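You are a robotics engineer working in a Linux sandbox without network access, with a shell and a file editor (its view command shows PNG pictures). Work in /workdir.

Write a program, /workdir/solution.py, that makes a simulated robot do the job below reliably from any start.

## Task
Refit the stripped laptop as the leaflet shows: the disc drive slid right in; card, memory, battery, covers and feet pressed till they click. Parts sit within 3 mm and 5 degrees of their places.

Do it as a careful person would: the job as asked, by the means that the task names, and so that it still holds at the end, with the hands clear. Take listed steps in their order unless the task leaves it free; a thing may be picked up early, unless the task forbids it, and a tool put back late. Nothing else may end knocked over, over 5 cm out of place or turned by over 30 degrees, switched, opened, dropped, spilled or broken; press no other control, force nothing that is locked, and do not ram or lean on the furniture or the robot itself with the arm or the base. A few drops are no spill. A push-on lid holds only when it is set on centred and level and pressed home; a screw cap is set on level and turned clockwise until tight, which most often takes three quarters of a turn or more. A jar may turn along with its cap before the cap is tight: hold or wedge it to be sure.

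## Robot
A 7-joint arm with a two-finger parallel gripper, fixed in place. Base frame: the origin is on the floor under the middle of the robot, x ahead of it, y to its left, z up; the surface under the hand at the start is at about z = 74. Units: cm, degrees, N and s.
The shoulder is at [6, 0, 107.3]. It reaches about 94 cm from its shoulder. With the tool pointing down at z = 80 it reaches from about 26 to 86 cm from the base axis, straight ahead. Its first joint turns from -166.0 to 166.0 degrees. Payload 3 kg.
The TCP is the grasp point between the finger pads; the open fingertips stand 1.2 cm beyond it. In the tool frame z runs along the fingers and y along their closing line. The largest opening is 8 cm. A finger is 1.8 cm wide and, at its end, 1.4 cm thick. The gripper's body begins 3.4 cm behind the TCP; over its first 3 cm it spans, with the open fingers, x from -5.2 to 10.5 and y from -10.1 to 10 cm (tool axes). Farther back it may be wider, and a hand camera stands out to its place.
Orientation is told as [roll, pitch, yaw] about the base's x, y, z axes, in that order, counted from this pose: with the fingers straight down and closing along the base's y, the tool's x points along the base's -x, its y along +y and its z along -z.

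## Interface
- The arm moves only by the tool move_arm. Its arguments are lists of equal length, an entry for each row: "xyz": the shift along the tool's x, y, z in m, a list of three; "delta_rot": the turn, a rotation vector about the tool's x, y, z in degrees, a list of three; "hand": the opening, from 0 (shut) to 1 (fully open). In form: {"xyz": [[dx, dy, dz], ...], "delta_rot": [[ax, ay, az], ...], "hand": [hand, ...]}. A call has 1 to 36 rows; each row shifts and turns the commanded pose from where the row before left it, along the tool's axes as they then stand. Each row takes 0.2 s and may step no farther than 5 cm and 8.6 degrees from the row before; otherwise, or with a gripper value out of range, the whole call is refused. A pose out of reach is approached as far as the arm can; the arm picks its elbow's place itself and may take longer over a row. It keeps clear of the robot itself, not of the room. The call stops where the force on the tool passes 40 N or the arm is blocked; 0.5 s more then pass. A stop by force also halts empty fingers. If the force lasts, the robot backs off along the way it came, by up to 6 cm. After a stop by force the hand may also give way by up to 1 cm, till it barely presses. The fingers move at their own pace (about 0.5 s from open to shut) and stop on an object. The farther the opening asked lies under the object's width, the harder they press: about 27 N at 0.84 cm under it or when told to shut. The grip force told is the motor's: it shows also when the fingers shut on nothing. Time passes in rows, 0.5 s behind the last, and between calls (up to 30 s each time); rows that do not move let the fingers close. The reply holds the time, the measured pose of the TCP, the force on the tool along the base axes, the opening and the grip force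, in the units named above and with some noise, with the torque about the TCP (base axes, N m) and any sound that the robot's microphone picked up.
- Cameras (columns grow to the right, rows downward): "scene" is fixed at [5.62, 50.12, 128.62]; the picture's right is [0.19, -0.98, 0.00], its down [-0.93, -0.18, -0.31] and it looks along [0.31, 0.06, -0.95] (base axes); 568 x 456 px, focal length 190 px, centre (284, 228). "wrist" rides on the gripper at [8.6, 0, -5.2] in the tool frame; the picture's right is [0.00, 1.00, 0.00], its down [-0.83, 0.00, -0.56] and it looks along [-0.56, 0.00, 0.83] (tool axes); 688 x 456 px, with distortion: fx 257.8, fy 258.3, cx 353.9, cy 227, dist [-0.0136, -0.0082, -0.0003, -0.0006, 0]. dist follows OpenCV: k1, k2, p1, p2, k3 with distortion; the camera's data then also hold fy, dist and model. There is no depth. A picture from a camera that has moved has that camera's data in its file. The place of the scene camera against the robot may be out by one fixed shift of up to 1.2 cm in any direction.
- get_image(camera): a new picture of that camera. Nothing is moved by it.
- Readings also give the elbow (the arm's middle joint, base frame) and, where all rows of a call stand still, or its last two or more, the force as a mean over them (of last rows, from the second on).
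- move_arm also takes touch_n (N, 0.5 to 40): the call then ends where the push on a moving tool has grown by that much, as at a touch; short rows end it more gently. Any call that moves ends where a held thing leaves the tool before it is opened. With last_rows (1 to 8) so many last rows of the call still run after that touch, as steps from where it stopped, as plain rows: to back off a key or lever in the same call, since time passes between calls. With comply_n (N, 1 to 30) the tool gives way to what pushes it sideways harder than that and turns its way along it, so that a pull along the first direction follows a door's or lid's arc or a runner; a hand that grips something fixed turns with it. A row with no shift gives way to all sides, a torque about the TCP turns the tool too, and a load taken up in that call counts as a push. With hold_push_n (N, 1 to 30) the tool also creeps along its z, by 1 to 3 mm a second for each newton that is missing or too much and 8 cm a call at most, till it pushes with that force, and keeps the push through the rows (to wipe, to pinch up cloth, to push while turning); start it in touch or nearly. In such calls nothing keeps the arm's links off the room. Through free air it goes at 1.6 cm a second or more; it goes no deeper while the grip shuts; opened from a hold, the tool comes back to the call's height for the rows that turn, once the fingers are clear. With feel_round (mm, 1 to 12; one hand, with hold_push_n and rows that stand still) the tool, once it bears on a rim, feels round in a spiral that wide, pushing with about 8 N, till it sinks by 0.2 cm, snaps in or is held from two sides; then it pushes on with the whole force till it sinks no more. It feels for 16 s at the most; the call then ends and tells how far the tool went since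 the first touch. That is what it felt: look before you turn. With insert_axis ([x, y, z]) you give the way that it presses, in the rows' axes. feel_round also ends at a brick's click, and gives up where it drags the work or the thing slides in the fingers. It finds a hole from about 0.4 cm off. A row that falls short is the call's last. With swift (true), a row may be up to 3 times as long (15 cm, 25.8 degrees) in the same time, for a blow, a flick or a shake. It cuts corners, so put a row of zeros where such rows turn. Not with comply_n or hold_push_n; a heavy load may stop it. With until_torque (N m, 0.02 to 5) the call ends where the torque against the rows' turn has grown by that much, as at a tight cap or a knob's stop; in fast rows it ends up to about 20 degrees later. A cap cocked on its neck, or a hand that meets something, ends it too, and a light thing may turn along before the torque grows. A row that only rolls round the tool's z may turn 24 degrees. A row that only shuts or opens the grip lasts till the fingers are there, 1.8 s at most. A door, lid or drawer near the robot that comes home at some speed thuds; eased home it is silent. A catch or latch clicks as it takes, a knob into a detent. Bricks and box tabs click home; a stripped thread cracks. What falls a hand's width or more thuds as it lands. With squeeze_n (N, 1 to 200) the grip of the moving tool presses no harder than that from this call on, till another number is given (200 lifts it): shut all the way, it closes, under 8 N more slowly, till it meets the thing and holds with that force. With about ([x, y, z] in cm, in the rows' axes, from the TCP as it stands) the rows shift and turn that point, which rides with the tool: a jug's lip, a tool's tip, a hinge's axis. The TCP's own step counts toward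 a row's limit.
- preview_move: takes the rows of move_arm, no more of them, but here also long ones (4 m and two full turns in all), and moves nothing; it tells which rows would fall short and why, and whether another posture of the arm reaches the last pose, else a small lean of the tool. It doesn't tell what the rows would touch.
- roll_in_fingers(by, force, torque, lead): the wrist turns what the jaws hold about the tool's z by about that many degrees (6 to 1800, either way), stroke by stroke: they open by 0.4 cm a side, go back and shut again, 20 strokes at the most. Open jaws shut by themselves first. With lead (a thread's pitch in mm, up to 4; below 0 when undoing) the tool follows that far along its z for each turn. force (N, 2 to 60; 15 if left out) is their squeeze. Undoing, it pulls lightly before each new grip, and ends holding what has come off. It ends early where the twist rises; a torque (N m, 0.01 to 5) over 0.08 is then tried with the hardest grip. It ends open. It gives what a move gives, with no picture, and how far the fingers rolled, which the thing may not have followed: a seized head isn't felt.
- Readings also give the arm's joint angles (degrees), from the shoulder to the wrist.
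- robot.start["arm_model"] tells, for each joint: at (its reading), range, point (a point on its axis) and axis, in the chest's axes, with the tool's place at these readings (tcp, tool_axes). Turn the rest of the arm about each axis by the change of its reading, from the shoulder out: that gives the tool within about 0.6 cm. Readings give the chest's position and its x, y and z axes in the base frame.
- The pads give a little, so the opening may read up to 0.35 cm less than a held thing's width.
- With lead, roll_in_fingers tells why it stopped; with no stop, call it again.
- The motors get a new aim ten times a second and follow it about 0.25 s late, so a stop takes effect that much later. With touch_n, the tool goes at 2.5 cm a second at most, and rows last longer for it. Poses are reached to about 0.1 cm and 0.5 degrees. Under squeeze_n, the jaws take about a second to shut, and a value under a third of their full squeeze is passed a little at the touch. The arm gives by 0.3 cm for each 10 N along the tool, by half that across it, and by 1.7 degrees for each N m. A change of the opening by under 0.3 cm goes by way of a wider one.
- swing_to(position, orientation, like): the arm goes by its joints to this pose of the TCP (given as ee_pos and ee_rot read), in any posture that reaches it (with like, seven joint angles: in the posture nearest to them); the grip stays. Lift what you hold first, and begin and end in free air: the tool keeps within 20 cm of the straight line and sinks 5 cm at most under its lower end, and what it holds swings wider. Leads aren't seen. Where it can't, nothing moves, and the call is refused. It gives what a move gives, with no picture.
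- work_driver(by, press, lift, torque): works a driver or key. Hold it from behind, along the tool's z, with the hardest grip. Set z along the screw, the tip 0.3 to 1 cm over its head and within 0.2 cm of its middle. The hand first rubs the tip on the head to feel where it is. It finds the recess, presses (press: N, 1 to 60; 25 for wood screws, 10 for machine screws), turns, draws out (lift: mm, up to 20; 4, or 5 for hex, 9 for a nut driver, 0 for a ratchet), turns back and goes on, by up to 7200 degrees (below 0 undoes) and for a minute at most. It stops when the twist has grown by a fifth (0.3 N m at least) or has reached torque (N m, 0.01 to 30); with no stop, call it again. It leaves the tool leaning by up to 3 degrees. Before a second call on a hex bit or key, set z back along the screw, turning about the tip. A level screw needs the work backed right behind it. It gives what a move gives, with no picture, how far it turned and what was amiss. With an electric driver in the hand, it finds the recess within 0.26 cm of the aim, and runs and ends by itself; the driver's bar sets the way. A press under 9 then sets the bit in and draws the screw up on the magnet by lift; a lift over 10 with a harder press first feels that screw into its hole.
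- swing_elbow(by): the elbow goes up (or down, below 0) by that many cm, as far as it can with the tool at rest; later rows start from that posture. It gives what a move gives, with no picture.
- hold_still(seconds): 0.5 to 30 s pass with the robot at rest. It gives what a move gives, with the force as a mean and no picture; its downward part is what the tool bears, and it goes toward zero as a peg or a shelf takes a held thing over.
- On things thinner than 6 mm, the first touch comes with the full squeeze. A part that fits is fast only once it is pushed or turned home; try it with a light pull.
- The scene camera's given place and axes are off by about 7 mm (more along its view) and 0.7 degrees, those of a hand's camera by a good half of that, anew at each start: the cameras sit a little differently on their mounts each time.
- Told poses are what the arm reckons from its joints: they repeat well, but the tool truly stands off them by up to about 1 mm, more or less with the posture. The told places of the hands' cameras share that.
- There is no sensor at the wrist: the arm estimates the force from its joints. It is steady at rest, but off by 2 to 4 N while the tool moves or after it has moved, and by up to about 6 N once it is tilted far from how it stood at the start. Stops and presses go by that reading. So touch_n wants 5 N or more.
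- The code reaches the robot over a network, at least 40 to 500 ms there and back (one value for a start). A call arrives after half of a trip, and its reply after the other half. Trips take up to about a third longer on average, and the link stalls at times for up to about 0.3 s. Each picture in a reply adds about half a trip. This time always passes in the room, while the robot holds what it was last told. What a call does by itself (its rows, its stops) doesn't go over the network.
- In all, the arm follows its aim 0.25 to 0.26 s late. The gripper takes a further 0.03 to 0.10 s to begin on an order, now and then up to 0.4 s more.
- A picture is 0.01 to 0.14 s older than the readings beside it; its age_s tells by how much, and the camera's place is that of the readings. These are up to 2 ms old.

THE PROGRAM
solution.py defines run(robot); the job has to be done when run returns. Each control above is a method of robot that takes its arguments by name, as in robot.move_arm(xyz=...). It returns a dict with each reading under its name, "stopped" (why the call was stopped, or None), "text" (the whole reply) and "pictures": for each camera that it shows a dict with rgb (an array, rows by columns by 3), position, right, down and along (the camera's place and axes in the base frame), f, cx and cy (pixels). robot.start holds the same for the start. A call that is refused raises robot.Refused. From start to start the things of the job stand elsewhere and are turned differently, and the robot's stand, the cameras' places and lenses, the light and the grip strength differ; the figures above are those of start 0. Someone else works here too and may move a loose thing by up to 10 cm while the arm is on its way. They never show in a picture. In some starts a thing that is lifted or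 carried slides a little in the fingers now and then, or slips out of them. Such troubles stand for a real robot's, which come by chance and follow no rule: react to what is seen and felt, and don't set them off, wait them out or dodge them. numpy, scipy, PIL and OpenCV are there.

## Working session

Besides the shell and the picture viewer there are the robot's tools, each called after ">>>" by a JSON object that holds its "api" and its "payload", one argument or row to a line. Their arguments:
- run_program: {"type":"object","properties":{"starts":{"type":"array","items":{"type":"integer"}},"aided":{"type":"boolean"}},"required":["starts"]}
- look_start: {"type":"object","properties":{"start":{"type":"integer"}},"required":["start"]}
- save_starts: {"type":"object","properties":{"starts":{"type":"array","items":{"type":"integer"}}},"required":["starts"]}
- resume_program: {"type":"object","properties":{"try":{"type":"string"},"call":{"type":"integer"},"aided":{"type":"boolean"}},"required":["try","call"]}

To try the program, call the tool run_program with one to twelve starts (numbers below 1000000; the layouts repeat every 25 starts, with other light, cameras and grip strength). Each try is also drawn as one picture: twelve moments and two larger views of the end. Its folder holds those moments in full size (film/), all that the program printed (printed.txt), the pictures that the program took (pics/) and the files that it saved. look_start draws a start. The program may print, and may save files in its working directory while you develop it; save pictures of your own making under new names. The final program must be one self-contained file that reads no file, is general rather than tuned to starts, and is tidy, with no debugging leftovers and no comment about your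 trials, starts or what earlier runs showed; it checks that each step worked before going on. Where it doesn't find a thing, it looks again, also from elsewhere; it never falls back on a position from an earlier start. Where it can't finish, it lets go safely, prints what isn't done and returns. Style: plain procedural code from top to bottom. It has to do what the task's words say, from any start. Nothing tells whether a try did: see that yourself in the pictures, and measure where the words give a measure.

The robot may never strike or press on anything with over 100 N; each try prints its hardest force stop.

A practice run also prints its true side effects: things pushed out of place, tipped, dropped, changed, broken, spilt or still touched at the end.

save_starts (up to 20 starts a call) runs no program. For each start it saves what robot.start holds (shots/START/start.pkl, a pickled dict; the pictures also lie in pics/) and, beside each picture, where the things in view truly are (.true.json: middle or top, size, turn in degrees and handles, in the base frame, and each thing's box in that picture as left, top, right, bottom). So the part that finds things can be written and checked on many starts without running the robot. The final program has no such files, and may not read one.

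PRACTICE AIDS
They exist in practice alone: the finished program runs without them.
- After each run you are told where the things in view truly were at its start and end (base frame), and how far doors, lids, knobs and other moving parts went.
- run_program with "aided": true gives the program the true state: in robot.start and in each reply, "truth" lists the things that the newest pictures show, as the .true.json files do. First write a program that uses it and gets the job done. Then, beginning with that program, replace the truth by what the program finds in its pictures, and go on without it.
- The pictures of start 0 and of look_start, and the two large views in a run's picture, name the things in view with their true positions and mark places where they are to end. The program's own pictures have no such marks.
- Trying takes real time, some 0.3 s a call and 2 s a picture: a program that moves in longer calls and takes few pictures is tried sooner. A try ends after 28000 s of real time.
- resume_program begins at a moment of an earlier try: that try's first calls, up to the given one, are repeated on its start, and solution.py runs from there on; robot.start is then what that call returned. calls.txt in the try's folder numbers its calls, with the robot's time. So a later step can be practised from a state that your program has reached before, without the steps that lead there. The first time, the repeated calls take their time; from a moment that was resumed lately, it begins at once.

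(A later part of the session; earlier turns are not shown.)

```bash
cd /workdir && cat src/20_vision.py src/25_colour.py; df -h /workdir | tail -1; du -sh runs
```

```text
# ---------------------------------------------------------------- fitting shapes to the edges in pictures

def camera_of(picture):
    left, _, right = np.linalg.svd(np.array([picture["right"], picture["down"], picture["along"]]).T)
    T = pose(picture["position"])
    T[:3, :3] = left @ right
    return T


def make_view(picture):
    lens = (picture["f"], picture.get("fy", picture["f"]), picture["cx"], picture["cy"])
    return {"image": cv2.GaussianBlur(np.asarray(picture["rgb"], np.float32), (0, 0), 0.6), "lens": lens,
            "dist": np.asarray(picture.get("dist", np.zeros(5)), float), "camera": camera_of(picture), "blockers": []}


def project(view, points):
    local = (points - view["camera"][:3, 3]) @ view["camera"][:3, :3]
    depth = np.maximum(local[..., 2], 0.01)
    x, y = local[..., 0] / depth, local[..., 1] / depth
    (fx, fy, cx, cy), (k1, k2, p1, p2, k3) = view["lens"], view["dist"]
    r = np.minimum(x * x + y * y, 4.0)
    xc, yc = np.clip(x, -2, 2), np.clip(y, -2, 2)
    scale = 1 + r * (k1 + r * (k2 + r * k3))
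    return np.stack([fx * (x * scale + 2 * p1 * xc * yc + p2 * (r + 2 * xc * xc)) + cx,
                     fy * (y * scale + 2 * p2 * xc * yc + p1 * (r + 2 * yc * yc)) + cy], -1)


def sample(image, pixels):
    pixels = np.clip(pixels, -5, 2000).astype(np.float32)
    return cv2.remap(image, pixels[..., 0], pixels[..., 1], cv2.INTER_LINEAR, borderMode=cv2.BORDER_REPLICATE)


def in_sight(view, points, blockers):
    """Which points lie in the picture with no box of the blockers, pairs of shape and pose, before them."""
    pixels = project(view, points)
    seen = np.all((pixels > 4) & (pixels < np.array(view["image"].shape[1::-1]) - 5), axis=-1)
    for blocker, T in list(blockers) + view["blockers"]:
        eye = apply(inverse(T), view["camera"][:3, 3])
        rays = apply(inverse(T), points[seen]) - eye + 1e-9
        clear = np.ones(len(rays), bool)
        for low, high in blocker["solids"]:
            a, b = (low + 0.012 - eye) / rays, (high - 0.012 - eye) / rays
            enter, leave = np.minimum(a, b).max(1), np.maximum(a, b).min(1)
            clear &= (enter >= leave) | (enter > 1) | (leave < 0)
        seen[seen] = clear
    return seen


def match_edges(view, thing, T, blockers, reach):
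    """For each edge point in sight: how far off the picture's edge is (px), how clear it is, and px per cm of shift."""
    points = apply(T, thing["points"])
    seen = in_sight(view, points, [(thing, T)] + list(blockers))
    points = points[seen]
    if not len(points):
        return points, points, np.zeros(0), np.zeros(0), seen
    pixels = project(view, points)
    slopes = np.stack([project(view, points + 0.01 * axis) - pixels for axis in np.eye(3)], -1) * 100
    along = np.einsum("nij,nj->ni", slopes, thing["tangents"][seen] @ T[:3, :3].T)
    along /= np.linalg.norm(along, axis=1, keepdims=True) + 1e-9
    across = along[:, ::-1] * [1, -1]
    steps = np.arange(-np.ceil(reach) - 1.5, np.ceil(reach) + 1.6, 0.5)
    probes = pixels[:, None] + steps[:, None] * across[:, None]
    profile = sum(sample(view["image"], probes + k * along[:, None]) for k in (-3, -1.5, 0, 1.5, 3)) / 5
    strength = np.linalg.norm(profile[:, 3:] - profile[:, :-3], axis=2)
    before, peak, after = strength[:, :-2], strength[:, 1:-1], strength[:, 2:]
    offsets = steps[2:-3] + 0.25 + 0.25 * np.clip((after - before) / np.maximum(2 * peak - before - after, 1e-6), -1, 1)
    contrast = peak / (4 + 0.06 * profile.mean((1, 2)))[:, None] * ((peak >= before) & (peak > after))
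    best = np.arange(len(points)), np.argmax(np.sqrt(contrast) * np.exp(-(offsets / reach) ** 2), axis=1)
    clarity = contrast[best] ** 3 / (1 + contrast[best] ** 3)
    return points, np.einsum("ni,nij->nj", across, slopes), offsets[best], clarity, seen


def trust(offsets, clarity, reach):
    return clarity / (1 + (offsets / (0.35 * reach)) ** 2) ** 2


def fit(thing, T, views, slack, blockers=(), reaches=(5, 4, 3, 2, 2, 1.5, 1.5), axes=np.eye(3)):
    """The pose near T that lays the thing's edges on those in the views, and the share of its edges found there.

    slack tells how far T may be off: three shifts and three turns along the given axes.
    """
    basis = np.kron(np.eye(2), axes)
    prior = basis @ np.diag(1 / np.square(slack)) @ basis.T
    guess, support = T, 0.0
    for reach in reaches:
        matches = [match_edges(view, thing, T, blockers, reach)[:4] for view in views]
        points, slopes, offsets, clarity = (np.concatenate(column) for column in zip(*matches))
        if len(points) < 8:
            return guess, 0.0
        rows = np.c_[slopes, np.radians(np.cross(points - T[:3, 3], slopes))]
        weighted = rows.T * trust(offsets, clarity, reach)
        T = moved(T, np.linalg.solve(weighted @ rows + prior, weighted @ offsets + prior @ gap(T, guess)))
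        support = float(np.mean(clarity * np.exp(-offsets ** 2 / 1.5)))
    return T, support


# ---------------------------------------------------------------- finding shapes by their colours

def within(values, low, high, soft):
    return np.clip(np.minimum(values - low, high - values) / soft + 0.5, 0, 1)


def white_of(views):
    """The colour of the pale grey surfaces that fill much of the views."""
    pixels = np.concatenate([view["image"][::4, ::4].reshape(-1, 3) for view in views])
    pixels = pixels[pixels.min(1) > 0.7 * pixels.max(1)]
    low, high = np.percentile(pixels.sum(1), [72, 94])
    return np.median(pixels[(pixels.sum(1) >= low) & (pixels.sum(1) <= high)], axis=0)


def unblocked(view, blockers):
    """A mask of the pixels that no box of the blockers covers."""
    mask = np.ones(view["image"].shape[:2], np.uint8)
    for blocker, T in blockers:
        for low, high in blocker["solids"]:
            points = apply(T, grid(*[np.linspace(a, b, 2 + int((b - a) / 3)) for a, b in zip(low, high)]))
            points = points[apply(inverse(view["camera"]), points)[:, 2] > 0.5]
            if len(points):
                cv2.fillConvexPoly(mask, cv2.convexHull(project(view, points).astype(np.int32)), 0)
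    return cv2.erode(mask, np.ones((5, 5)), borderValue=0)


def without(views, blockers):
    """The views with what the blockers cover blanked out of their colour maps."""
    return [dict(view, colours=view["colours"] * unblocked(view, blockers)[..., None]) for view in views]


def dents(layer, span):
    """How deep each pixel lies in a hollow that is short in all directions: under one and a half spans."""
    small, closings = cv2.resize(layer, None, fx=0.5, fy=0.5, interpolation=cv2.INTER_AREA), []
    half = span * 3 // 8
    for x, y in np.round(circle(0, 0, half)[:10]).astype(int).tolist():
        stroke = cv2.line(np.zeros((2 * half + 1,) * 2, np.uint8), (half - x, half - y), (half + x, half + y), 1)
        closings.append(cv2.morphologyEx(small, cv2.MORPH_CLOSE, stroke | stroke[::-1, ::-1]))
    return cv2.resize(np.min(closings, axis=0) - small, layer.shape[::-1])


def classify(view, white):
    """Gives the view a map of how well each pixel suits each of the colours; its last layer tells what isn't hidden."""
    logs = np.log((view["image"] + 4) / (white + 4)).astype(np.float32)
    light, red, blue = logs.mean(2), logs[..., 0] - logs[..., 1], logs[..., 2] - logs[..., 1]
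    span = int(3.8 * view["lens"][0] / max(8, view["camera"][2, 3] - BENCH)) | 1
    pen = np.ones((span // 8 + 2 | 1,) * 2)
    blank = cv2.morphologyEx(light, cv2.MORPH_OPEN, pen)
    ground = cv2.morphologyEx(cv2.blur(light, (3, 3)), cv2.MORPH_OPEN, np.ones((span, span)))
    strokes = cv2.dilate(within(light - blank, 0.25, 9, 0.15) * within(ground, -9, -0.55, 0.2), pen)
    stands_out = np.max([within(cv2.blur(blue - 0.4 * red, (5, 5)), 0.027, 0.13, 0.025) * within(blank, -0.85, 9, 0.2),
                         within(dents(blank, span), 0.13, 9, 0.12),
                         within(dents(-blank, span), 0.12, 9, 0.12) * within(ground, -9, -0.8, 0.2)], axis=0)
    neutral = within(red, -0.13, 0.14, 0.08) * within(blue, -0.13, 0.14, 0.08)
    layers = [neutral * within(light, -9, -0.72, 0.3),
              neutral * (0.15 + 0.85 * strokes),
              within(red, -0.1, 0.14, 0.08) * within(blue, -0.24, 0.12, 0.08) * within(light, -0.42, 9, 0.3),
              neutral * within(light, -0.85, 9, 0.3),
              within(red, -9, -0.13, 0.12) * within(blue, -9, -0.08, 0.12),
              within(red, -0.08, 0.32, 0.12) * within(blue, -9, -0.27, 0.12),
              within(red, 0.22, 9, 0.14) * within(blue, -0.6, -0.02, 0.12),
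              within(red, -9, -0.13, 0.1) * within(blue, 0.11, 9, 0.08),
              neutral * within(light, -1.7, 0.1, 0.15) * stands_out * (1 - strokes),
              neutral,
              np.ones_like(light)]
    view["colours"] = (np.stack(layers, -1) * 255).astype(np.uint8) * unblocked(view, view["blockers"])[..., None]
    return view


def in_clutter(thing):
    """The shape as it is sought on other things, where one of several colours need not stand out from its surroundings."""
    return dict(thing, spots=[(*thing["spots"][0][:2], 0.06 if len(thing["spots"]) > 2 else 0.7)] + thing["spots"][1:])


def layers_at(view, points, layers):
    """The colour maps at these points, weighted by how steeply the view looks down on them."""
    rays = view["camera"][:3, 3] - points
    steepness = (rays[..., 2] / np.linalg.norm(rays, axis=-1)).astype(np.float32) ** 6
    x, y = np.moveaxis(np.clip(project(view, points) + 0.5, 0, np.array(view["image"].shape[1::-1]) - 1).astype(int), -1, 0)
    return view["colours"][y[..., None], x[..., None], layers] * steepness[..., None]


def blend(thing, shares):
    """One score from the share of each group of spots that shows its colour: the first must not, all others must."""
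    shares = [1 - shares[0]] + list(shares[1:])
    return np.exp(sum(weight * np.log(0.03 + np.clip(share, 0, 0.97)) for share, (_, _, weight) in zip(shares, thing["spots"])))


def likeness(thing, poses, views):
    """How well the views show the thing's colours at each of the poses, from 0 to 1."""
    spots = np.concatenate([points for points, _, _ in thing["spots"]])
    layers = np.array([(colour, -1) for points, colour, _ in thing["spots"] for _ in points])
    spots = spots @ poses[:, :3, :3].transpose(0, 2, 1) + poses[:, None, :3, 3]
    total = sum(layers_at(view, spots, layers) for view in views) + [0.003, 0.01]
    groups = np.split(total[..., 0] / total[..., 1], np.cumsum([len(group[0]) for group in thing["spots"]])[:-1], axis=1)
    return blend(thing, [group.mean(1) for group in groups])


def chart(views, frame, bounds, cell):
    """The colour maps of the views, laid together on the level plane of the frame."""
    x, y = np.meshgrid(np.arange(bounds[0], bounds[1], cell), np.arange(bounds[2], bounds[3], cell))
    points = apply(frame, np.stack([x, y, 0 * x], -1))
    total = sum(layers_at(view, points, np.arange(len(COLOURS) + 1)) for view in views)
    layers = total / (total[..., -1:] + 0.001)
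    return {"layers": layers.astype(np.float32), "points": points, "cell": cell, "yaw": yaw_of(frame)}


def candidates(thing, plan, count):
    """The places on a chart, best first, that look most like the thing from above, each with its score."""
    rim = thing["spots"][0][0]
    reach = np.linalg.norm(rim[:, :2], axis=1).max()
    half = int(reach / plan["cell"]) + 2
    layers = [cv2.GaussianBlur(plan["layers"][..., colour], (0, 0), 0.7) for _, colour, _ in thing["spots"]]
    layers[0] += 0.3 * (1 - plan["layers"][..., -1])
    best, best_yaw = np.zeros((2,) + layers[0].shape)
    for yaw in range(0, 360, 15 if reach < 6 else 5):
        shares = []
        for (points, _, _), layer in zip(thing["spots"], layers):
            x, y = np.round(apply(pose(yaw=yaw), points)[:, :2] / plan["cell"] + half).astype(int).T
            kernel = np.zeros((2 * half + 1, 2 * half + 1), np.float32)
            np.add.at(kernel, (y, x), 1 / len(points))
            shares.append(cv2.filter2D(layer, -1, kernel))
        score = blend(thing, shares)
        best, best_yaw = np.maximum(score, best), np.where(score > best, yaw, best_yaw)
    found = []
    for _ in range(count):
        y, x = np.unravel_index(np.argmax(best), best.shape)
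        found.append((best[y, x], pose(plan["points"][y, x] - [0, 0, rim[0, 2]], plan["yaw"] + best_yaw[y, x])))
        cv2.circle(best, (int(x), int(y)), int(max(2.5, 0.6 * reach) / plan["cell"]), -1.0, -1)
    return found


def colour_fit(thing, T, views, spread):
    """The pose at which the views best show the thing's colours, by a random search that narrows from the spread."""
    chance = np.random.default_rng(0)
    middle, scatter = np.zeros(6), np.diag(np.square(spread))
    for count in (500, 250, 250, 150, 150, 150):
        steps = chance.multivariate_normal(middle, scatter, count)
        poses = np.tile(T, (count, 1, 1))
        poses[:, :3, :3] = Rotation.from_rotvec(steps[:, 3:], degrees=True).as_matrix() @ T[:3, :3]
        poses[:, :3, 3] += steps[:, :3]
        scores = likeness(thing, poses, views) - 0.002 * np.square(steps / spread).sum(1)
        best = steps[np.argsort(-scores)[:count // 10]]
        middle, scatter = best.mean(0), 1.2 * np.cov(best.T) + 0.1 * scatter
    return moved(T, middle)


def slide(thing, T, views, spread, blockers):
    """The pose, shifted on the level by up to spread, at which most of the thing's edges show contrast; and their share."""
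    ticks = np.linspace(-spread, spread, 2 * int(spread / 0.12) + 1)
    shifts = np.stack(np.meshgrid(ticks, ticks, 0), -1).reshape(-1, 1, 3)
    total, count = np.zeros(len(shifts)), 10
    for view in views:
        points = apply(T, thing["points"])
        seen = in_sight(view, points, [(thing, T)] + list(blockers))
        if seen.any():
            points, tangents = points[seen], thing["tangents"][seen] @ T[:3, :3].T
            along = project(view, points + 0.01 * tangents) - project(view, points)
            across = 1.5 * along[:, ::-1] * [1, -1] / (np.linalg.norm(along, axis=1, keepdims=True) + 1e-9)
            pixels = project(view, points + shifts)
            one, other = sample(view["image"], pixels + across), sample(view["image"], pixels - across)
            contrast = np.square(one - other).sum(2) / (8 + 0.06 * (one + other).mean(2)) ** 2
            total, count = total + (contrast / (1 + contrast)).sum(1), count + len(points)
    return pose(shifts[np.argmax(total), 0]) @ T, total.max() / count


def best_fit(thing, guesses, views, slack, blockers=()):
    """The best edge fit from any of the guesses: its pose, its support, and the likeness of its colours."""
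    guesses = sorted((slide(thing, T, views, slack[0], blockers) for T in guesses), key=lambda guess: -guess[1])
    fits = [fit(thing, T, views, slack, blockers, reaches=(6, 5, 4, 3, 2, 1.5)) for T, _ in guesses[:6]]
    colours = likeness(thing, np.array([T for T, _ in fits]), views)
    best = int(np.argmax([support for _, support in fits] + colours))
    return *fit(thing, fits[best][0], views, slack, blockers, reaches=(3, 2, 1.5, 1.5)), colours[best]


/dev/vda        252G  9.8G   72G  13% /
8.3G	runs
```

>>> {"api": "run_program", "payload": {
  "starts": [250,275,230,231,232,233,234,235,236,237,238,239],
  "aided": true
}}

```text
start 250: the program ran to its end; ended at 1480 s after 952 calls; force stops 0; side effects: none; picture: runs/040_start250/film.png
truly, at the start (base frame, cm): laptop processor middle [29.7, 22.6, 75.5], turned -56.0 degrees; heat pipe middle [9.5, 80.6, 75.9], turned -45.0 degrees; laptop fan middle [34.5, 16.8, 75.8], turned -45.0 degrees; small solid-state disk middle [45.9, 18.7, 75.7], turned 45.0 degrees; slim disc drive middle [-4.0, 62.6, 76.2], turned -45.0 degrees; wireless card middle [40.7, 12.2, 75.3], turned -48.0 degrees; laptop memory stick middle [36.0, 29.2, 75.4], turned -57.0 degrees; laptop memory stick middle [40.8, 25.2, 75.4], turned -33.0 degrees; long battery pack middle [-15.9, 78.2, 75.2], turned 130.0 degrees; vented bay cover middle [5.2, 72.0, 75.8], turned -49.0 degrees; plain bay cover middle [51.4, 35.6, 75.8], turned -45.0 degrees; push-in foot middle [59.0, 57.1, 74.8], turned 179.0 degrees; push-in foot middle [37.5, 5.7, 74.7], turned -64.0 degrees; stripped laptop middle [20.9, 47.7, 75.6], turned -45.0 degrees
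truly, at the end (base frame, cm): slim disc drive middle [10.9, 52.7, 76.1], turned -45.0 degrees; long battery pack middle [27.3, 54.1, 76.3], turned -45.0 degrees; vented bay cover middle [26.3, 43.9, 77.5], turned -45.0 degrees; plain bay cover middle [20.4, 38.1, 77.5], turned -45.0 degrees; push-in foot middle [36.5, 44.3, 77.5], turned 133.0 degrees; push-in foot middle [17.6, 63.5, 77.5], turned -45.0 degrees; stripped laptop middle [20.8, 47.7, 75.6], turned -45.0 degrees; leaflet middle [42.2, 77.5, 87.3], turned -45.0 degrees
1 fan 81 OK grip put_ insp:-0,-0.09,-0.03,-2.4,1.1,0.51 pres insp:0.02,0.22,-0.14,-0.82,-0.16,0.3 pres insp:0.03,-0.04,-0.06,-2.3,0.67,0.54
6 disk 330 OK grip SLIP#350 set_ sear grip SLIP#377 put_:False sear grip put_ insp:0.02,0.04,0.03,-0.01,-0.28,-0.2
10 battery 561 OK grip SLIP#580 put_:False sear grip put_ grip SLIP#650 put_:False sear grip put_ insp:0.01,-0.01,0.61,-0.5,0.02,-0.14 snap
12 foot 741 OK grip put_:False set_ grip put_:False set_ grip put_ insp:-0.03,0.06,-0.08,2.6,-0.96,-0.62 pres insp:-0.03,0.01,-0.06,2.6,-0.77,-0.13 grip put_:False set_
fitted 13 clicks 8 calls 952 t 1479.0 real 1513 L [20.74 47.76 74.03] -45.39

start 275: the program ran to its end; ended at 1320 s after 1013 calls; force stops 0; side effects: none; picture: runs/040_start275/film.png
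truly, at the start (base frame, cm): laptop processor middle [29.7, 22.6, 75.5], turned -56.0 degrees; heat pipe middle [9.5, 80.6, 75.9], turned -45.0 degrees; laptop fan middle [34.5, 16.8, 75.8], turned -45.0 degrees; small solid-state disk middle [45.9, 18.7, 75.7], turned 45.0 degrees; slim disc drive middle [-4.0, 62.6, 76.2], turned -45.0 degrees; wireless card middle [40.7, 12.2, 75.3], turned -48.0 degrees; laptop memory stick middle [36.0, 29.2, 75.4], turned -57.0 degrees; laptop memory stick middle [40.8, 25.2, 75.4], turned -33.0 degrees; long battery pack middle [-15.9, 78.2, 75.2], turned 130.0 degrees; vented bay cover middle [5.2, 72.0, 75.8], turned -49.0 degrees; plain bay cover middle [51.4, 35.6, 75.8], turned -45.0 degrees; push-in foot middle [59.0, 57.1, 74.8], turned 179.0 degrees; push-in foot middle [37.5, 5.7, 74.7], turned -64.0 degrees
truly, at the end (base frame, cm): slim disc drive middle [10.8, 52.7, 76.1], turned -45.0 degrees; long battery pack middle [27.2, 54.2, 76.4], turned -45.0 degrees; vented bay cover middle [26.2, 43.9, 77.5], turned -45.0 degrees; plain bay cover middle [20.3, 38.2, 77.5], turned -46.0 degrees; push-in foot middle [36.4, 44.3, 77.5], turned 135.0 degrees; push-in foot middle [17.5, 63.6, 77.5], turned -45.0 degrees; stripped laptop middle [20.7, 47.8, 75.6], turned -45.0 degrees; leaflet middle [42.2, 77.5, 87.3], turned -45.0 degrees
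12 foot 598 OK grip put_:False set_ grip put_:False set_ grip put_ insp:0,0.03,-0.08,2.4,0.48,0.24 pres insp:-0.01,0.03,-0.06,2.6,0.11,-0.01 grip put_:False set_
fitted 13 clicks 8 calls 1012 t 1319.7 real 1516 L [20.61 47.78 74.04] -45.61

start 230: the program ran to its end; ended at 1052 s after 667 calls; force stops 0; side effects: none; picture: runs/040_start230/film.png
truly, at the start (base frame, cm): laptop processor middle [43.8, 7.5, 75.5], turned -48.0 degrees; heat pipe middle [23.7, 66.5, 75.9], turned -45.0 degrees; laptop fan middle [48.6, 2.7, 75.8], turned -45.0 degrees; small solid-state disk middle [59.3, 4.4, 75.7], turned 41.0 degrees; slim disc drive middle [10.2, 48.5, 76.2], turned -45.0 degrees; wireless card middle [53.8, -2.3, 75.5], turned -46.0 degrees; laptop memory stick middle [48.6, 13.1, 75.4], turned -41.0 degrees; laptop memory stick middle [55.6, 10.7, 75.4], turned -45.0 degrees; long battery pack middle [-3.7, 65.1, 75.1], turned -101.0 degrees; vented bay cover middle [19.3, 58.2, 75.8], turned -44.0 degrees; plain bay cover middle [65.7, 21.5, 75.8], turned -48.0 degrees; push-in foot middle [52.5, 46.1, 74.8], turned -103.0 degrees; push-in foot middle [71.2, 36.5, 74.8], turned 122.0 degrees; stripped laptop middle [35.0, 33.6, 75.6], turned -45.0 degrees; leaflet middle [59.9, 61.5, 87.3], turned -42.0 degrees
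truly, at the end (base frame, cm): slim disc drive middle [24.8, 38.7, 76.1], turned -45.0 degrees; long battery pack middle [41.2, 40.1, 76.4], turned -45.0 degrees; vented bay cover middle [40.2, 29.8, 77.5], turned -45.0 degrees; plain bay cover middle [34.4, 24.1, 77.5], turned -45.0 degrees; push-in foot middle [50.4, 30.3, 77.5], turned -44.0 degrees; stripped laptop middle [34.7, 33.7, 75.6], turned -45.0 degrees; leaflet middle [59.9, 61.5, 87.3], turned -42.0 degrees
0 processor 38 OK grip slid#55[0.04, 0.33, -0.24] slid#58[0.0, 0.28, 0.5] put_ insp:0.04,0.03,0.03,0.02,-0.74,-0.11
1 fan 73 OK grip SLIP#89 sear grip put_ insp:0,-0.05,-0.05,-1.9,-0.58,-0.45
2 heat pipe 132 OK grip SLIP#151 put_:False sear grip put_ insp:0.03,0.02,0.11,-0.02,0.24,0.03
10 battery 500 OK grip slid#524[0.02, 0.43, -0.01] put_ grip put_ insp:-0.01,0.04,0.61,-0.28,0.06,-0.03 snap pres
fitted 13 clicks 8 calls 667 t 1052.0 real 1238 L [34.75 33.63 74.05] -45.47

start 231: the program ran to its end; ended at 1014 s after 718 calls; force stops 1, the hardest at 40 N; side effects: none; picture: runs/040_start231/film.png
truly, at the start (base frame, cm): laptop processor middle [43.6, 14.9, 75.5], turned -52.0 degrees; heat pipe middle [23.7, 73.6, 75.9], turned -45.0 degrees; laptop fan middle [48.6, 9.8, 75.8], turned -45.0 degrees; small solid-state disk middle [60.0, 11.7, 75.7], turned 45.0 degrees; slim disc drive middle [9.3, 51.9, 76.2], turned 144.0 degrees; wireless card middle [54.4, 5.0, 75.5], turned -52.0 degrees; laptop memory stick middle [49.9, 21.5, 75.4], turned -50.0 degrees; laptop memory stick middle [56.2, 19.9, 75.3], turned -32.0 degrees; long battery pack middle [-6.6, 72.2, 74.9], turned 54.0 degrees; vented bay cover middle [19.4, 65.0, 75.8], turned -45.0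 degrees; plain bay cover middle [65.5, 28.5, 75.8], turned -45.0 degrees; push-in foot middle [67.9, 15.0, 75.1], turned 106.0 degrees; push-in foot middle [66.3, 6.8, 74.8], turned -67.0 degrees
truly, at the end (base frame, cm): slim disc drive middle [24.9, 45.8, 76.1], turned -45.0 degrees; long battery pack middle [41.2, 47.2, 76.4], turned -45.0 degrees; vented bay cover middle [40.3, 36.9, 77.5], turned -45.0 degrees; plain bay cover middle [34.4, 31.2, 77.5], turned -45.0 degrees; push-in foot middle [31.5, 56.6, 77.5], turned -45.0 degrees; push-in foot middle [50.5, 37.4, 77.5], turned -46.0 degrees; stripped laptop middle [34.8, 40.8, 75.6], turned -45.0 degrees; leaflet middle [54.0, 69.4, 87.3], turned -37.0 degrees
7 drive 317 OK line FORCE#361 line line star push
9 plain cover 475 OK grip SLIP#494 sear grip snap put_
fitted 13 clicks 8 calls 718 t 1013.6 real 1224 L [34.76 40.72 74.04] -45.33

start 232: the program ran to its end; ended at 1015 s after 651 calls; force stops 0; side effects: none; picture: runs/040_start232/film.png
truly, at the start (base frame, cm): laptop processor middle [44.3, 21.1, 75.3], turned -47.0 degrees; heat pipe middle [23.7, 80.6, 75.9], turned -45.0 degrees; laptop fan middle [48.6, 16.8, 75.8], turned -45.0 degrees; small solid-state disk middle [60.0, 18.7, 75.7], turned 45.0 degrees; slim disc drive middle [7.0, 62.3, 76.2], turned 116.0 degrees; wireless card middle [54.4, 11.1, 75.5], turned -46.0 degrees; laptop memory stick middle [50.3, 28.8, 75.4], turned -54.0 degrees; laptop memory stick middle [54.6, 24.2, 75.4], turned -45.0 degrees; long battery pack middle [-3.0, 77.4, 75.2], turned -164.0 degrees; vented bay cover middle [20.1, 73.0, 75.8], turned -46.0 degrees; plain bay cover middle [64.9, 35.1, 75.8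], turned -42.0 degrees; push-in foot middle [56.2, 32.8, 75.1], turned -46.0 degrees; push-in foot middle [30.8, 28.6, 74.8], turned -161.0 degrees; stripped laptop middle [35.0, 47.7, 75.6], turned -45.0 degrees
truly, at the end (base frame, cm): slim disc drive middle [25.0, 52.7, 76.1], turned -45.0 degrees; long battery pack middle [41.4, 54.2, 76.4], turned -45.0 degrees; vented bay cover middle [40.4, 43.9, 77.5], turned -45.0 degrees; plain bay cover middle [34.6, 38.1, 77.5], turned -45.0 degrees; push-in foot middle [31.6, 63.5, 77.5], turned 135.0 degrees; push-in foot middle [50.7, 44.4, 77.5], turned 136.0 degrees; stripped laptop middle [34.9, 47.7, 75.6], turned -45.0 degrees; leaflet middle [59.5, 68.7, 87.3], turned -42.0 degrees
1 fan 75 OK grip slid#97[-0.02, -0.04, -4.93] put_ insp:0,-0.09,-0.05,-2.2,-0.1,-0.61
fitted 13 clicks 8 calls 651 t 1014.3 real 1237 L [34.95 47.72 74.07] -44.98

start 233: the program ran to its end; ended at 1201 s after 709 calls; force stops 4, the hardest at 40 N; side effects: none; picture: runs/040_start233/film.png
truly, at the start (base frame, cm): laptop processor middle [44.4, 15.5, 75.5], turned -52.0 degrees; heat pipe middle [23.7, 73.6, 75.9], turned -45.0 degrees; laptop fan middle [48.6, 9.8, 75.8], turned -45.0 degrees; small solid-state disk middle [60.0, 11.7, 75.7], turned 45.0 degrees; slim disc drive middle [6.8, 54.3, 76.2], turned 144.0 degrees; wireless card middle [54.0, 4.4, 75.5], turned -55.0 degrees; laptop memory stick middle [54.7, 24.9, 75.0], turned -61.0 degrees; laptop memory stick middle [57.4, 19.6, 75.2], turned -47.0 degrees; long battery pack middle [2.9, 72.3, 75.2], turned 39.0 degrees; vented bay cover middle [19.4, 65.0, 75.8], turned -45.0 degrees; plain bay cover middle [65.9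, 28.3, 75.8], turned -48.0 degrees; push-in foot middle [36.2, 17.4, 74.8], turned -94.0 degrees; push-in foot middle [58.7, 1.7, 74.8], turned -40.0 degrees
truly, at the end (base frame, cm): slim disc drive middle [24.7, 45.8, 76.1], turned -45.0 degrees; long battery pack middle [41.1, 47.3, 76.4], turned -45.0 degrees; vented bay cover middle [40.2, 37.1, 77.5], turned -45.0 degrees; plain bay cover middle [34.4, 31.3, 77.5], turned -45.0 degrees; push-in foot middle [50.4, 37.6, 77.5], turned 136.0 degrees; push-in foot middle [31.4, 56.7, 77.5], turned 135.0 degrees; stripped laptop middle [34.7, 40.9, 75.6], turned -45.0 degrees; leaflet middle [58.5, 66.8, 87.3], turned -50.0 degrees
7 drive 320 OK line FORCE#362 FORCE#363 FORCE#364 line line sear FORCE#406 line star push
fitted 13 clicks 8 calls 709 t 1199.9 real 1287 L [34.68 40.85 74.04] -45.33

start 234: the program ran to its end; ended at 1104 s after 730 calls; force stops 0; side effects: none; picture: runs/040_start234/film.png
truly, at the start (base frame, cm): laptop processor middle [33.2, 18.3, 75.5], turned -47.0 degrees; heat pipe middle [13.0, 77.1, 75.9], turned -45.0 degrees; laptop fan middle [38.1, 13.8, 75.8], turned -40.0 degrees; small solid-state disk middle [49.4, 15.2, 75.7], turned 45.0 degrees; slim disc drive middle [1.4, 56.9, 76.2], turned -137.0 degrees; wireless card middle [43.3, 8.0, 75.5], turned -45.0 degrees; laptop memory stick middle [42.1, 26.6, 75.4], turned -55.0 degrees; laptop memory stick middle [46.2, 23.3, 75.2], turned -44.0 degrees; long battery pack middle [-15.4, 73.6, 75.3], turned -48.0 degrees; vented bay cover middle [8.8, 68.5, 75.8], turned -45.0 degrees; plain bay cover middle [54.9, 32.0, 75.8], turned -45.0 degrees; push-in foot middle [44.1, 44.5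, 74.8], turned -74.0 degrees; push-in foot middle [66.4, 42.6, 74.8], turned 6.0 degrees; stripped laptop middle [24.4, 44.2, 75.6], turned -45.0 degrees
truly, at the end (base frame, cm): slim disc drive middle [14.3, 49.1, 76.1], turned -45.0 degrees; long battery pack middle [30.8, 50.6, 76.4], turned -45.0 degrees; vented bay cover middle [29.8, 40.4, 77.5], turned -45.0 degrees; plain bay cover middle [24.0, 34.6, 77.5], turned -45.0 degrees; push-in foot middle [21.0, 60.0, 77.5], turned -45.0 degrees; push-in foot middle [40.0, 40.8, 77.5], turned -47.0 degrees; stripped laptop middle [24.3, 44.2, 75.6], turned -45.0 degrees; leaflet middle [50.2, 67.0, 87.3], turned -42.0 degrees
0 processor 40 OK grip slid#63[0.16, 0.37, -0.19] put_ insp:-0.04,0.01,0.02,0.32,-0.07,0.05
1 fan 78 OK grip slid#104[0.19, 0.28, -0.8] put_ insp:-0.01,0.07,-0.05,-1.6,-0.2,-0.29
9 plain cover 454 OK grip SLIP#474 put_:False sear grip slid#513[-0.66, 0.2, -0.15] snap put_
fitted 13 clicks 8 calls 730 t 1103.3 real 1299 L [24.18 44.22 74.06] -45.39

start 235: the program ran to its end; ended at 985 s after 690 calls; force stops 0; side effects: none; picture: runs/040_start235/film.png
truly, at the start (base frame, cm): laptop processor middle [40.4, 18.5, 75.5], turned -53.0 degrees; heat pipe middle [20.1, 77.1, 75.9], turned -45.0 degrees; laptop fan middle [45.1, 13.3, 75.8], turned -45.0 degrees; small solid-state disk middle [56.5, 15.2, 75.7], turned 45.0 degrees; slim disc drive middle [3.0, 57.9, 76.2], turned -137.0 degrees; wireless card middle [51.9, 10.2, 74.5], turned -30.0 degrees; laptop memory stick middle [47.4, 26.8, 75.4], turned -46.0 degrees; laptop memory stick middle [51.1, 20.6, 75.4], turned -45.0 degrees; long battery pack middle [-7.3, 74.8, 75.1], turned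 -160.0 degrees; vented bay cover middle [15.8, 68.9, 75.8], turned -48.0 degrees; plain bay cover middle [62.0, 32.0, 75.8], turned -45.0 degrees; push-in foot middle [50.0, 52.7, 74.8], turned -64.0 degrees; push-in foot middle [55.6, 46.4, 74.8], turned -53.0 degrees; stripped laptop middle [31.5, 44.2, 75.6], turned -45.0 degrees; leaflet middle [62.3, 62.6, 87.3], turned -35.0 degrees
truly, at the end (base frame, cm): slim disc drive middle [21.3, 49.2, 76.1], turned -45.0 degrees; long battery pack middle [37.7, 50.7, 76.3], turned -46.0 degrees; vented bay cover middle [36.7, 40.4, 77.5], turned -45.0 degrees; plain bay cover middle [30.9, 34.6, 77.5], turned -45.0 degrees; push-in foot middle [47.0, 40.9, 77.5], turned -45.0 degrees; push-in foot middle [28.0, 60.0, 77.5], turned -45.0 degrees; stripped laptop middle [31.2, 44.3, 75.6], turned -45.0 degrees; leaflet middle [62.3, 62.6, 87.3], turned -35.0 degrees
10 battery 491 OK grip put_ grip put_ insp:0.02,0.03,0.64,-0.5,2.5,-0.21 pres insp:-0.01,0.12,0.44,-0.84,2.4,-0.1 snap pres
fitted 13 clicks 8 calls 690 t 984.4 real 1240 L [31.32 44.2  74.01] -44.86

start 236: the program ran to its end; ended at 946 s after 700 calls; force stops 0; side effects: none; picture: runs/040_start236/film.png
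truly, at the start (base frame, cm): laptop processor middle [33.6, -19.7, 75.1], turned -86.0 degrees; heat pipe middle [58.7, 35.3, 75.9], turned -90.0 degrees; laptop fan middle [31.3, -27.5, 75.8], turned -90.0 degrees; small solid-state disk middle [40.7, -34.2, 75.7], turned 0.0 degrees; slim disc drive middle [33.8, 33.5, 76.2], turned -95.0 degrees; wireless card middle [31.5, -33.6, 75.1], turned -91.0 degrees; laptop memory stick middle [41.9, -19.9, 75.4], turned -87.0 degrees; laptop memory stick middle [39.4, -26.6, 75.4], turned -88.0 degrees; long battery pack middle [38.2, 49.6, 75.2], turned 153.0 degrees; vented bay cover middle [49.7, 32.2, 75.8], turned -90.0 degrees; plain bay cover middle [56.5, -26.2, 75.8], turned -90.0 degrees; push-in foot middle [47.9, -27.7, 75.1], turned -163.0 degrees; push-in foot middle [67.0, -19.2, 74.8], turned -141.0 degrees; stripped laptop middle [43.5, 4.0, 75.6], turned -90.0 degrees; leaflet middle [80.7, -4.1, 87.3], turned -93.0 degrees
truly, at the end (base frame, cm): slim disc drive middle [39.8, 14.9, 76.1], turned -90.0 degrees; long battery pack middle [52.5, 4.3, 76.3], turned -91.0 degrees; vented bay cover middle [44.6, -2.2, 77.5], turned -90.0 degrees; plain bay cover middle [36.4, -2.2, 77.5], turned -90.0 degrees; push-in foot middle [52.2, -9.2, 77.5], turned -91.0 degrees; stripped laptop middle [43.4, 4.4, 75.6], turned -90.0 degrees; leaflet middle [80.7, -4.1, 87.3], turned -93.0 degrees
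3 card 151 OK grip put_:False set_ grip put_ insp:0.01,0,0.17,0.22,-0.35,-0.23 snap pres
12 foot 623 OK grip:False sear grip put_ insp:-0.04,0.06,0.08,0.33,4,0.84 snap pres
fitted 13 clicks 8 calls 700 t 946.3 real 1231 L [43.39  4.4  74.02] -90.41

start 237: the program ran to its end; ended at 1423 s after 804 calls; force stops 0; side effects: none; picture: runs/040_start237/film.png
truly, at the start (base frame, cm): laptop processor middle [46.9, 18.6, 75.5], turned -45.0 degrees; heat pipe middle [27.2, 77.1, 75.9], turned -45.0 degrees; laptop fan middle [52.2, 13.3, 75.8], turned -45.0 degrees; small solid-state disk middle [63.6, 15.2, 75.7], turned 45.0 degrees; slim disc drive middle [13.7, 59.1, 76.2], turned -45.0 degrees; wireless card middle [58.8, 9.1, 75.1], turned -43.0 degrees; laptop memory stick middle [52.5, 23.8, 75.4], turned -33.0 degrees; laptop memory stick middle [60.7, 22.4, 75.3], turned -53.0 degrees; long battery pack middle [2.7, 81.5, 74.9], turned 37.0 degrees; vented bay cover middle [23.7, 68.8, 75.8], turned -47.0 degrees; plain bay cover middle [69.1, 32.0, 75.8], turned -45.0 degrees; push-in foot middle [50.0, 54.7, 74.8], turned 10.0 degrees; push-in foot middle [52.0, 5.5, 74.8], turned 86.0 degrees; stripped laptop middle [38.5, 44.2, 75.6], turned -45.0 degrees
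truly, at the end (base frame, cm): slim disc drive middle [28.4, 49.2, 76.1], turned -45.0 degrees; long battery pack middle [44.9, 50.7, 76.3], turned -45.0 degrees; vented bay cover middle [43.9, 40.5, 77.5], turned -45.0 degrees; plain bay cover middle [38.1, 34.7, 77.5], turned -45.0 degrees; push-in foot middle [54.1, 40.9, 77.5], turned -45.0 degrees; push-in foot middle [35.1, 60.1, 77.5], turned 136.0 degrees; stripped laptop middle [38.4, 44.3, 75.6], turned -45.0 degrees; leaflet middle [66.8, 62.5, 87.3], turned -54.0 degrees
8 vented cover 398 OK grip put_ insp:-0.01,-0.01,0.16,0.42,-0.35,-0.03 pres insp:-0.04,-0,0.17,-0.04,-0.34,-0.01 pres insp:-0.04,0.03,0.17,0.03,-0.33,0.12 grip put_ insp:-0,-0.03,0.16,0.19,-0.37,-0.33 snap pres
10 battery 565 OK grip SLIP#589 put_:False sear grip put_ grip put_ insp:-0.02,0.05,0.57,-0.9,-2,0.08 snap pres
12 foot 732 OK grip slid#752[0.28, -0.39, -0.18] SLIP#754 put_:False SLIP#755 sear grip snap put_
fitted 13 clicks 8 calls 804 t 1422.5 real 1545 L [38.29 44.28 73.96] -45.21

start 238: the program ran to its end; ended at 1296 s after 748 calls; force stops 1, the hardest at 40 N; side effects: none; picture: runs/040_start238/film.png
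truly, at the start (base frame, cm): laptop processor middle [47.4, 10.8, 75.5], turned -35.0 degrees; heat pipe middle [27.2, 70.0, 75.9], turned -45.0 degrees; laptop fan middle [52.1, 6.5, 75.8], turned -42.0 degrees; small solid-state disk middle [63.6, 8.1, 75.7], turned 45.0 degrees; slim disc drive middle [13.7, 52.0, 76.2], turned -45.0 degrees; wireless card middle [56.0, 2.6, 74.5], turned -49.0 degrees; laptop memory stick middle [56.2, 19.7, 75.3], turned -58.0 degrees; laptop memory stick middle [59.3, 14.2, 75.4], turned -46.0 degrees; long battery pack middle [8.6, 66.2, 75.2], turned 43.0 degrees; vented bay cover middle [23.8, 61.8, 75.8], turned -45.0 degrees; plain bay cover middle [69.1, 25.0, 75.8], turned -45.0 degrees; push-in foot middle [39.9, 58.2, 74.8], turned 149.0 degrees; push-in foot middle [70.3, 13.8, 75.1], turned 80.0 degrees; stripped laptop middle [38.5, 37.1, 75.6], turned -45.0 degrees
truly, at the end (base frame, cm): slim disc drive middle [28.5, 42.0, 76.1], turned -45.0 degrees; long battery pack middle [44.9, 43.5, 76.5], turned -45.0 degrees; vented bay cover middle [43.9, 33.3, 77.5], turned -45.0 degrees; plain bay cover middle [38.1, 27.5, 77.5], turned -45.0 degrees; push-in foot middle [54.2, 33.7, 77.5], turned 135.0 degrees; push-in foot middle [35.2, 52.9, 77.5], turned 134.0 degrees; stripped laptop middle [38.4, 37.1, 75.6], turned -45.0 degrees; leaflet middle [57.0, 63.3, 87.3], turned -47.0 degrees
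11 foot 577 OK grip snap FORCE#615 put_
12 foot 616 OK sear sear sear grip snap put_
fitted 13 clicks 8 calls 748 t 1295.3 real 1402 L [38.43 37.05 74.04] -45.37

start 239: the program ran to its end; ended at 1031 s after 615 calls; force stops 2, the hardest at 40 N; side effects: none; picture: runs/040_start239/film.png
truly, at the start (base frame, cm): laptop processor middle [13.6, -30.2, 75.2], turned -142.0 degrees; heat pipe middle [73.6, -9.5, 75.9], turned -135.0 degrees; laptop fan middle [9.8, -34.5, 75.8], turned -135.0 degrees; small solid-state disk middle [11.7, -45.9, 75.7], turned -45.0 degrees; slim disc drive middle [52.2, 6.6, 76.2], turned 117.0 degrees; wireless card middle [4.6, -39.1, 75.5], turned -136.0 degrees; laptop memory stick middle [21.3, -34.7, 75.4], turned -141.0 degrees; laptop memory stick middle [16.2, -40.0, 75.4], turned -123.0 degrees; long battery pack middle [71.1, 20.8, 74.9], turned -29.0 degrees; vented bay cover middle [65.0, -5.3, 75.8], turned -135.0 degrees; plain bay cover middle [28.5, -51.4, 75.8], turned -135.0 degrees; push-in foot middle [47.8, -36.5, 74.8], turned -96.0 degrees; push-in foot middle [0.0, -42.1, 74.8], turned 147.0 degrees; stripped laptop middle [40.7, -20.9, 75.6], turned -135.0 degrees; leaflet middle [66.8, -42.3, 87.3], turned -130.0 degrees
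truly, at the end (base frame, cm): heat pipe middle [37.9, -26.2, 76.3], turned -136.0 degrees; laptop fan middle [33.0, -28.9, 76.2], turned -135.0 degrees; small solid-state disk middle [27.8, -23.9, 76.5], turned -135.0 degrees; slim disc drive middle [52.2, 6.6, 76.2], turned 117.0 degrees; wireless card middle [36.2, -24.9, 76.4], turned -135.0 degrees; laptop memory stick middle [35.5, -16.1, 76.4], turned -135.0 degrees; laptop memory stick middle [32.3, -19.4, 76.4], turned -135.0 degrees; long battery pack middle [71.1, 20.8, 74.9], turned -29.0 degrees; vented bay cover middle [65.0, -5.3, 75.8], turned -135.0 degrees; plain bay cover middle [28.5, -51.4, 75.8], turned -135.0 degrees; push-in foot middle [47.8, -36.5, 74.8], turned -96.0 degrees; push-in foot middle [0.0, -42.1, 74.8], turned 147.0 degrees; stripped laptop middle [40.9, -20.7, 75.6], turned -135.0 degrees; leaflet middle [66.8, -42.3, 87.3], turned -130.0 degrees
2 heat pipe 114 OK grip slid#142[-0.09, 0.03, -8.06] put_ insp:-0.03,-0.03,0.06,0.28,-0.07,-0.7
6 disk 297 FAILED grip put_ insp:-0.26,0.04,0.01,-0.1,-0.04,0.25 FORCE#348 pres insp:-0.22,-0.03,0.01,-0.38,0.01,-0.01 FORCE#372 pres insp:-0.3,-0.02,0,-0.19,-0,-0.06
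fitted 6 clicks 3 calls 615 t 1030.4 real 1188 L [ 40.63 -20.86  74.03] -135.28
```

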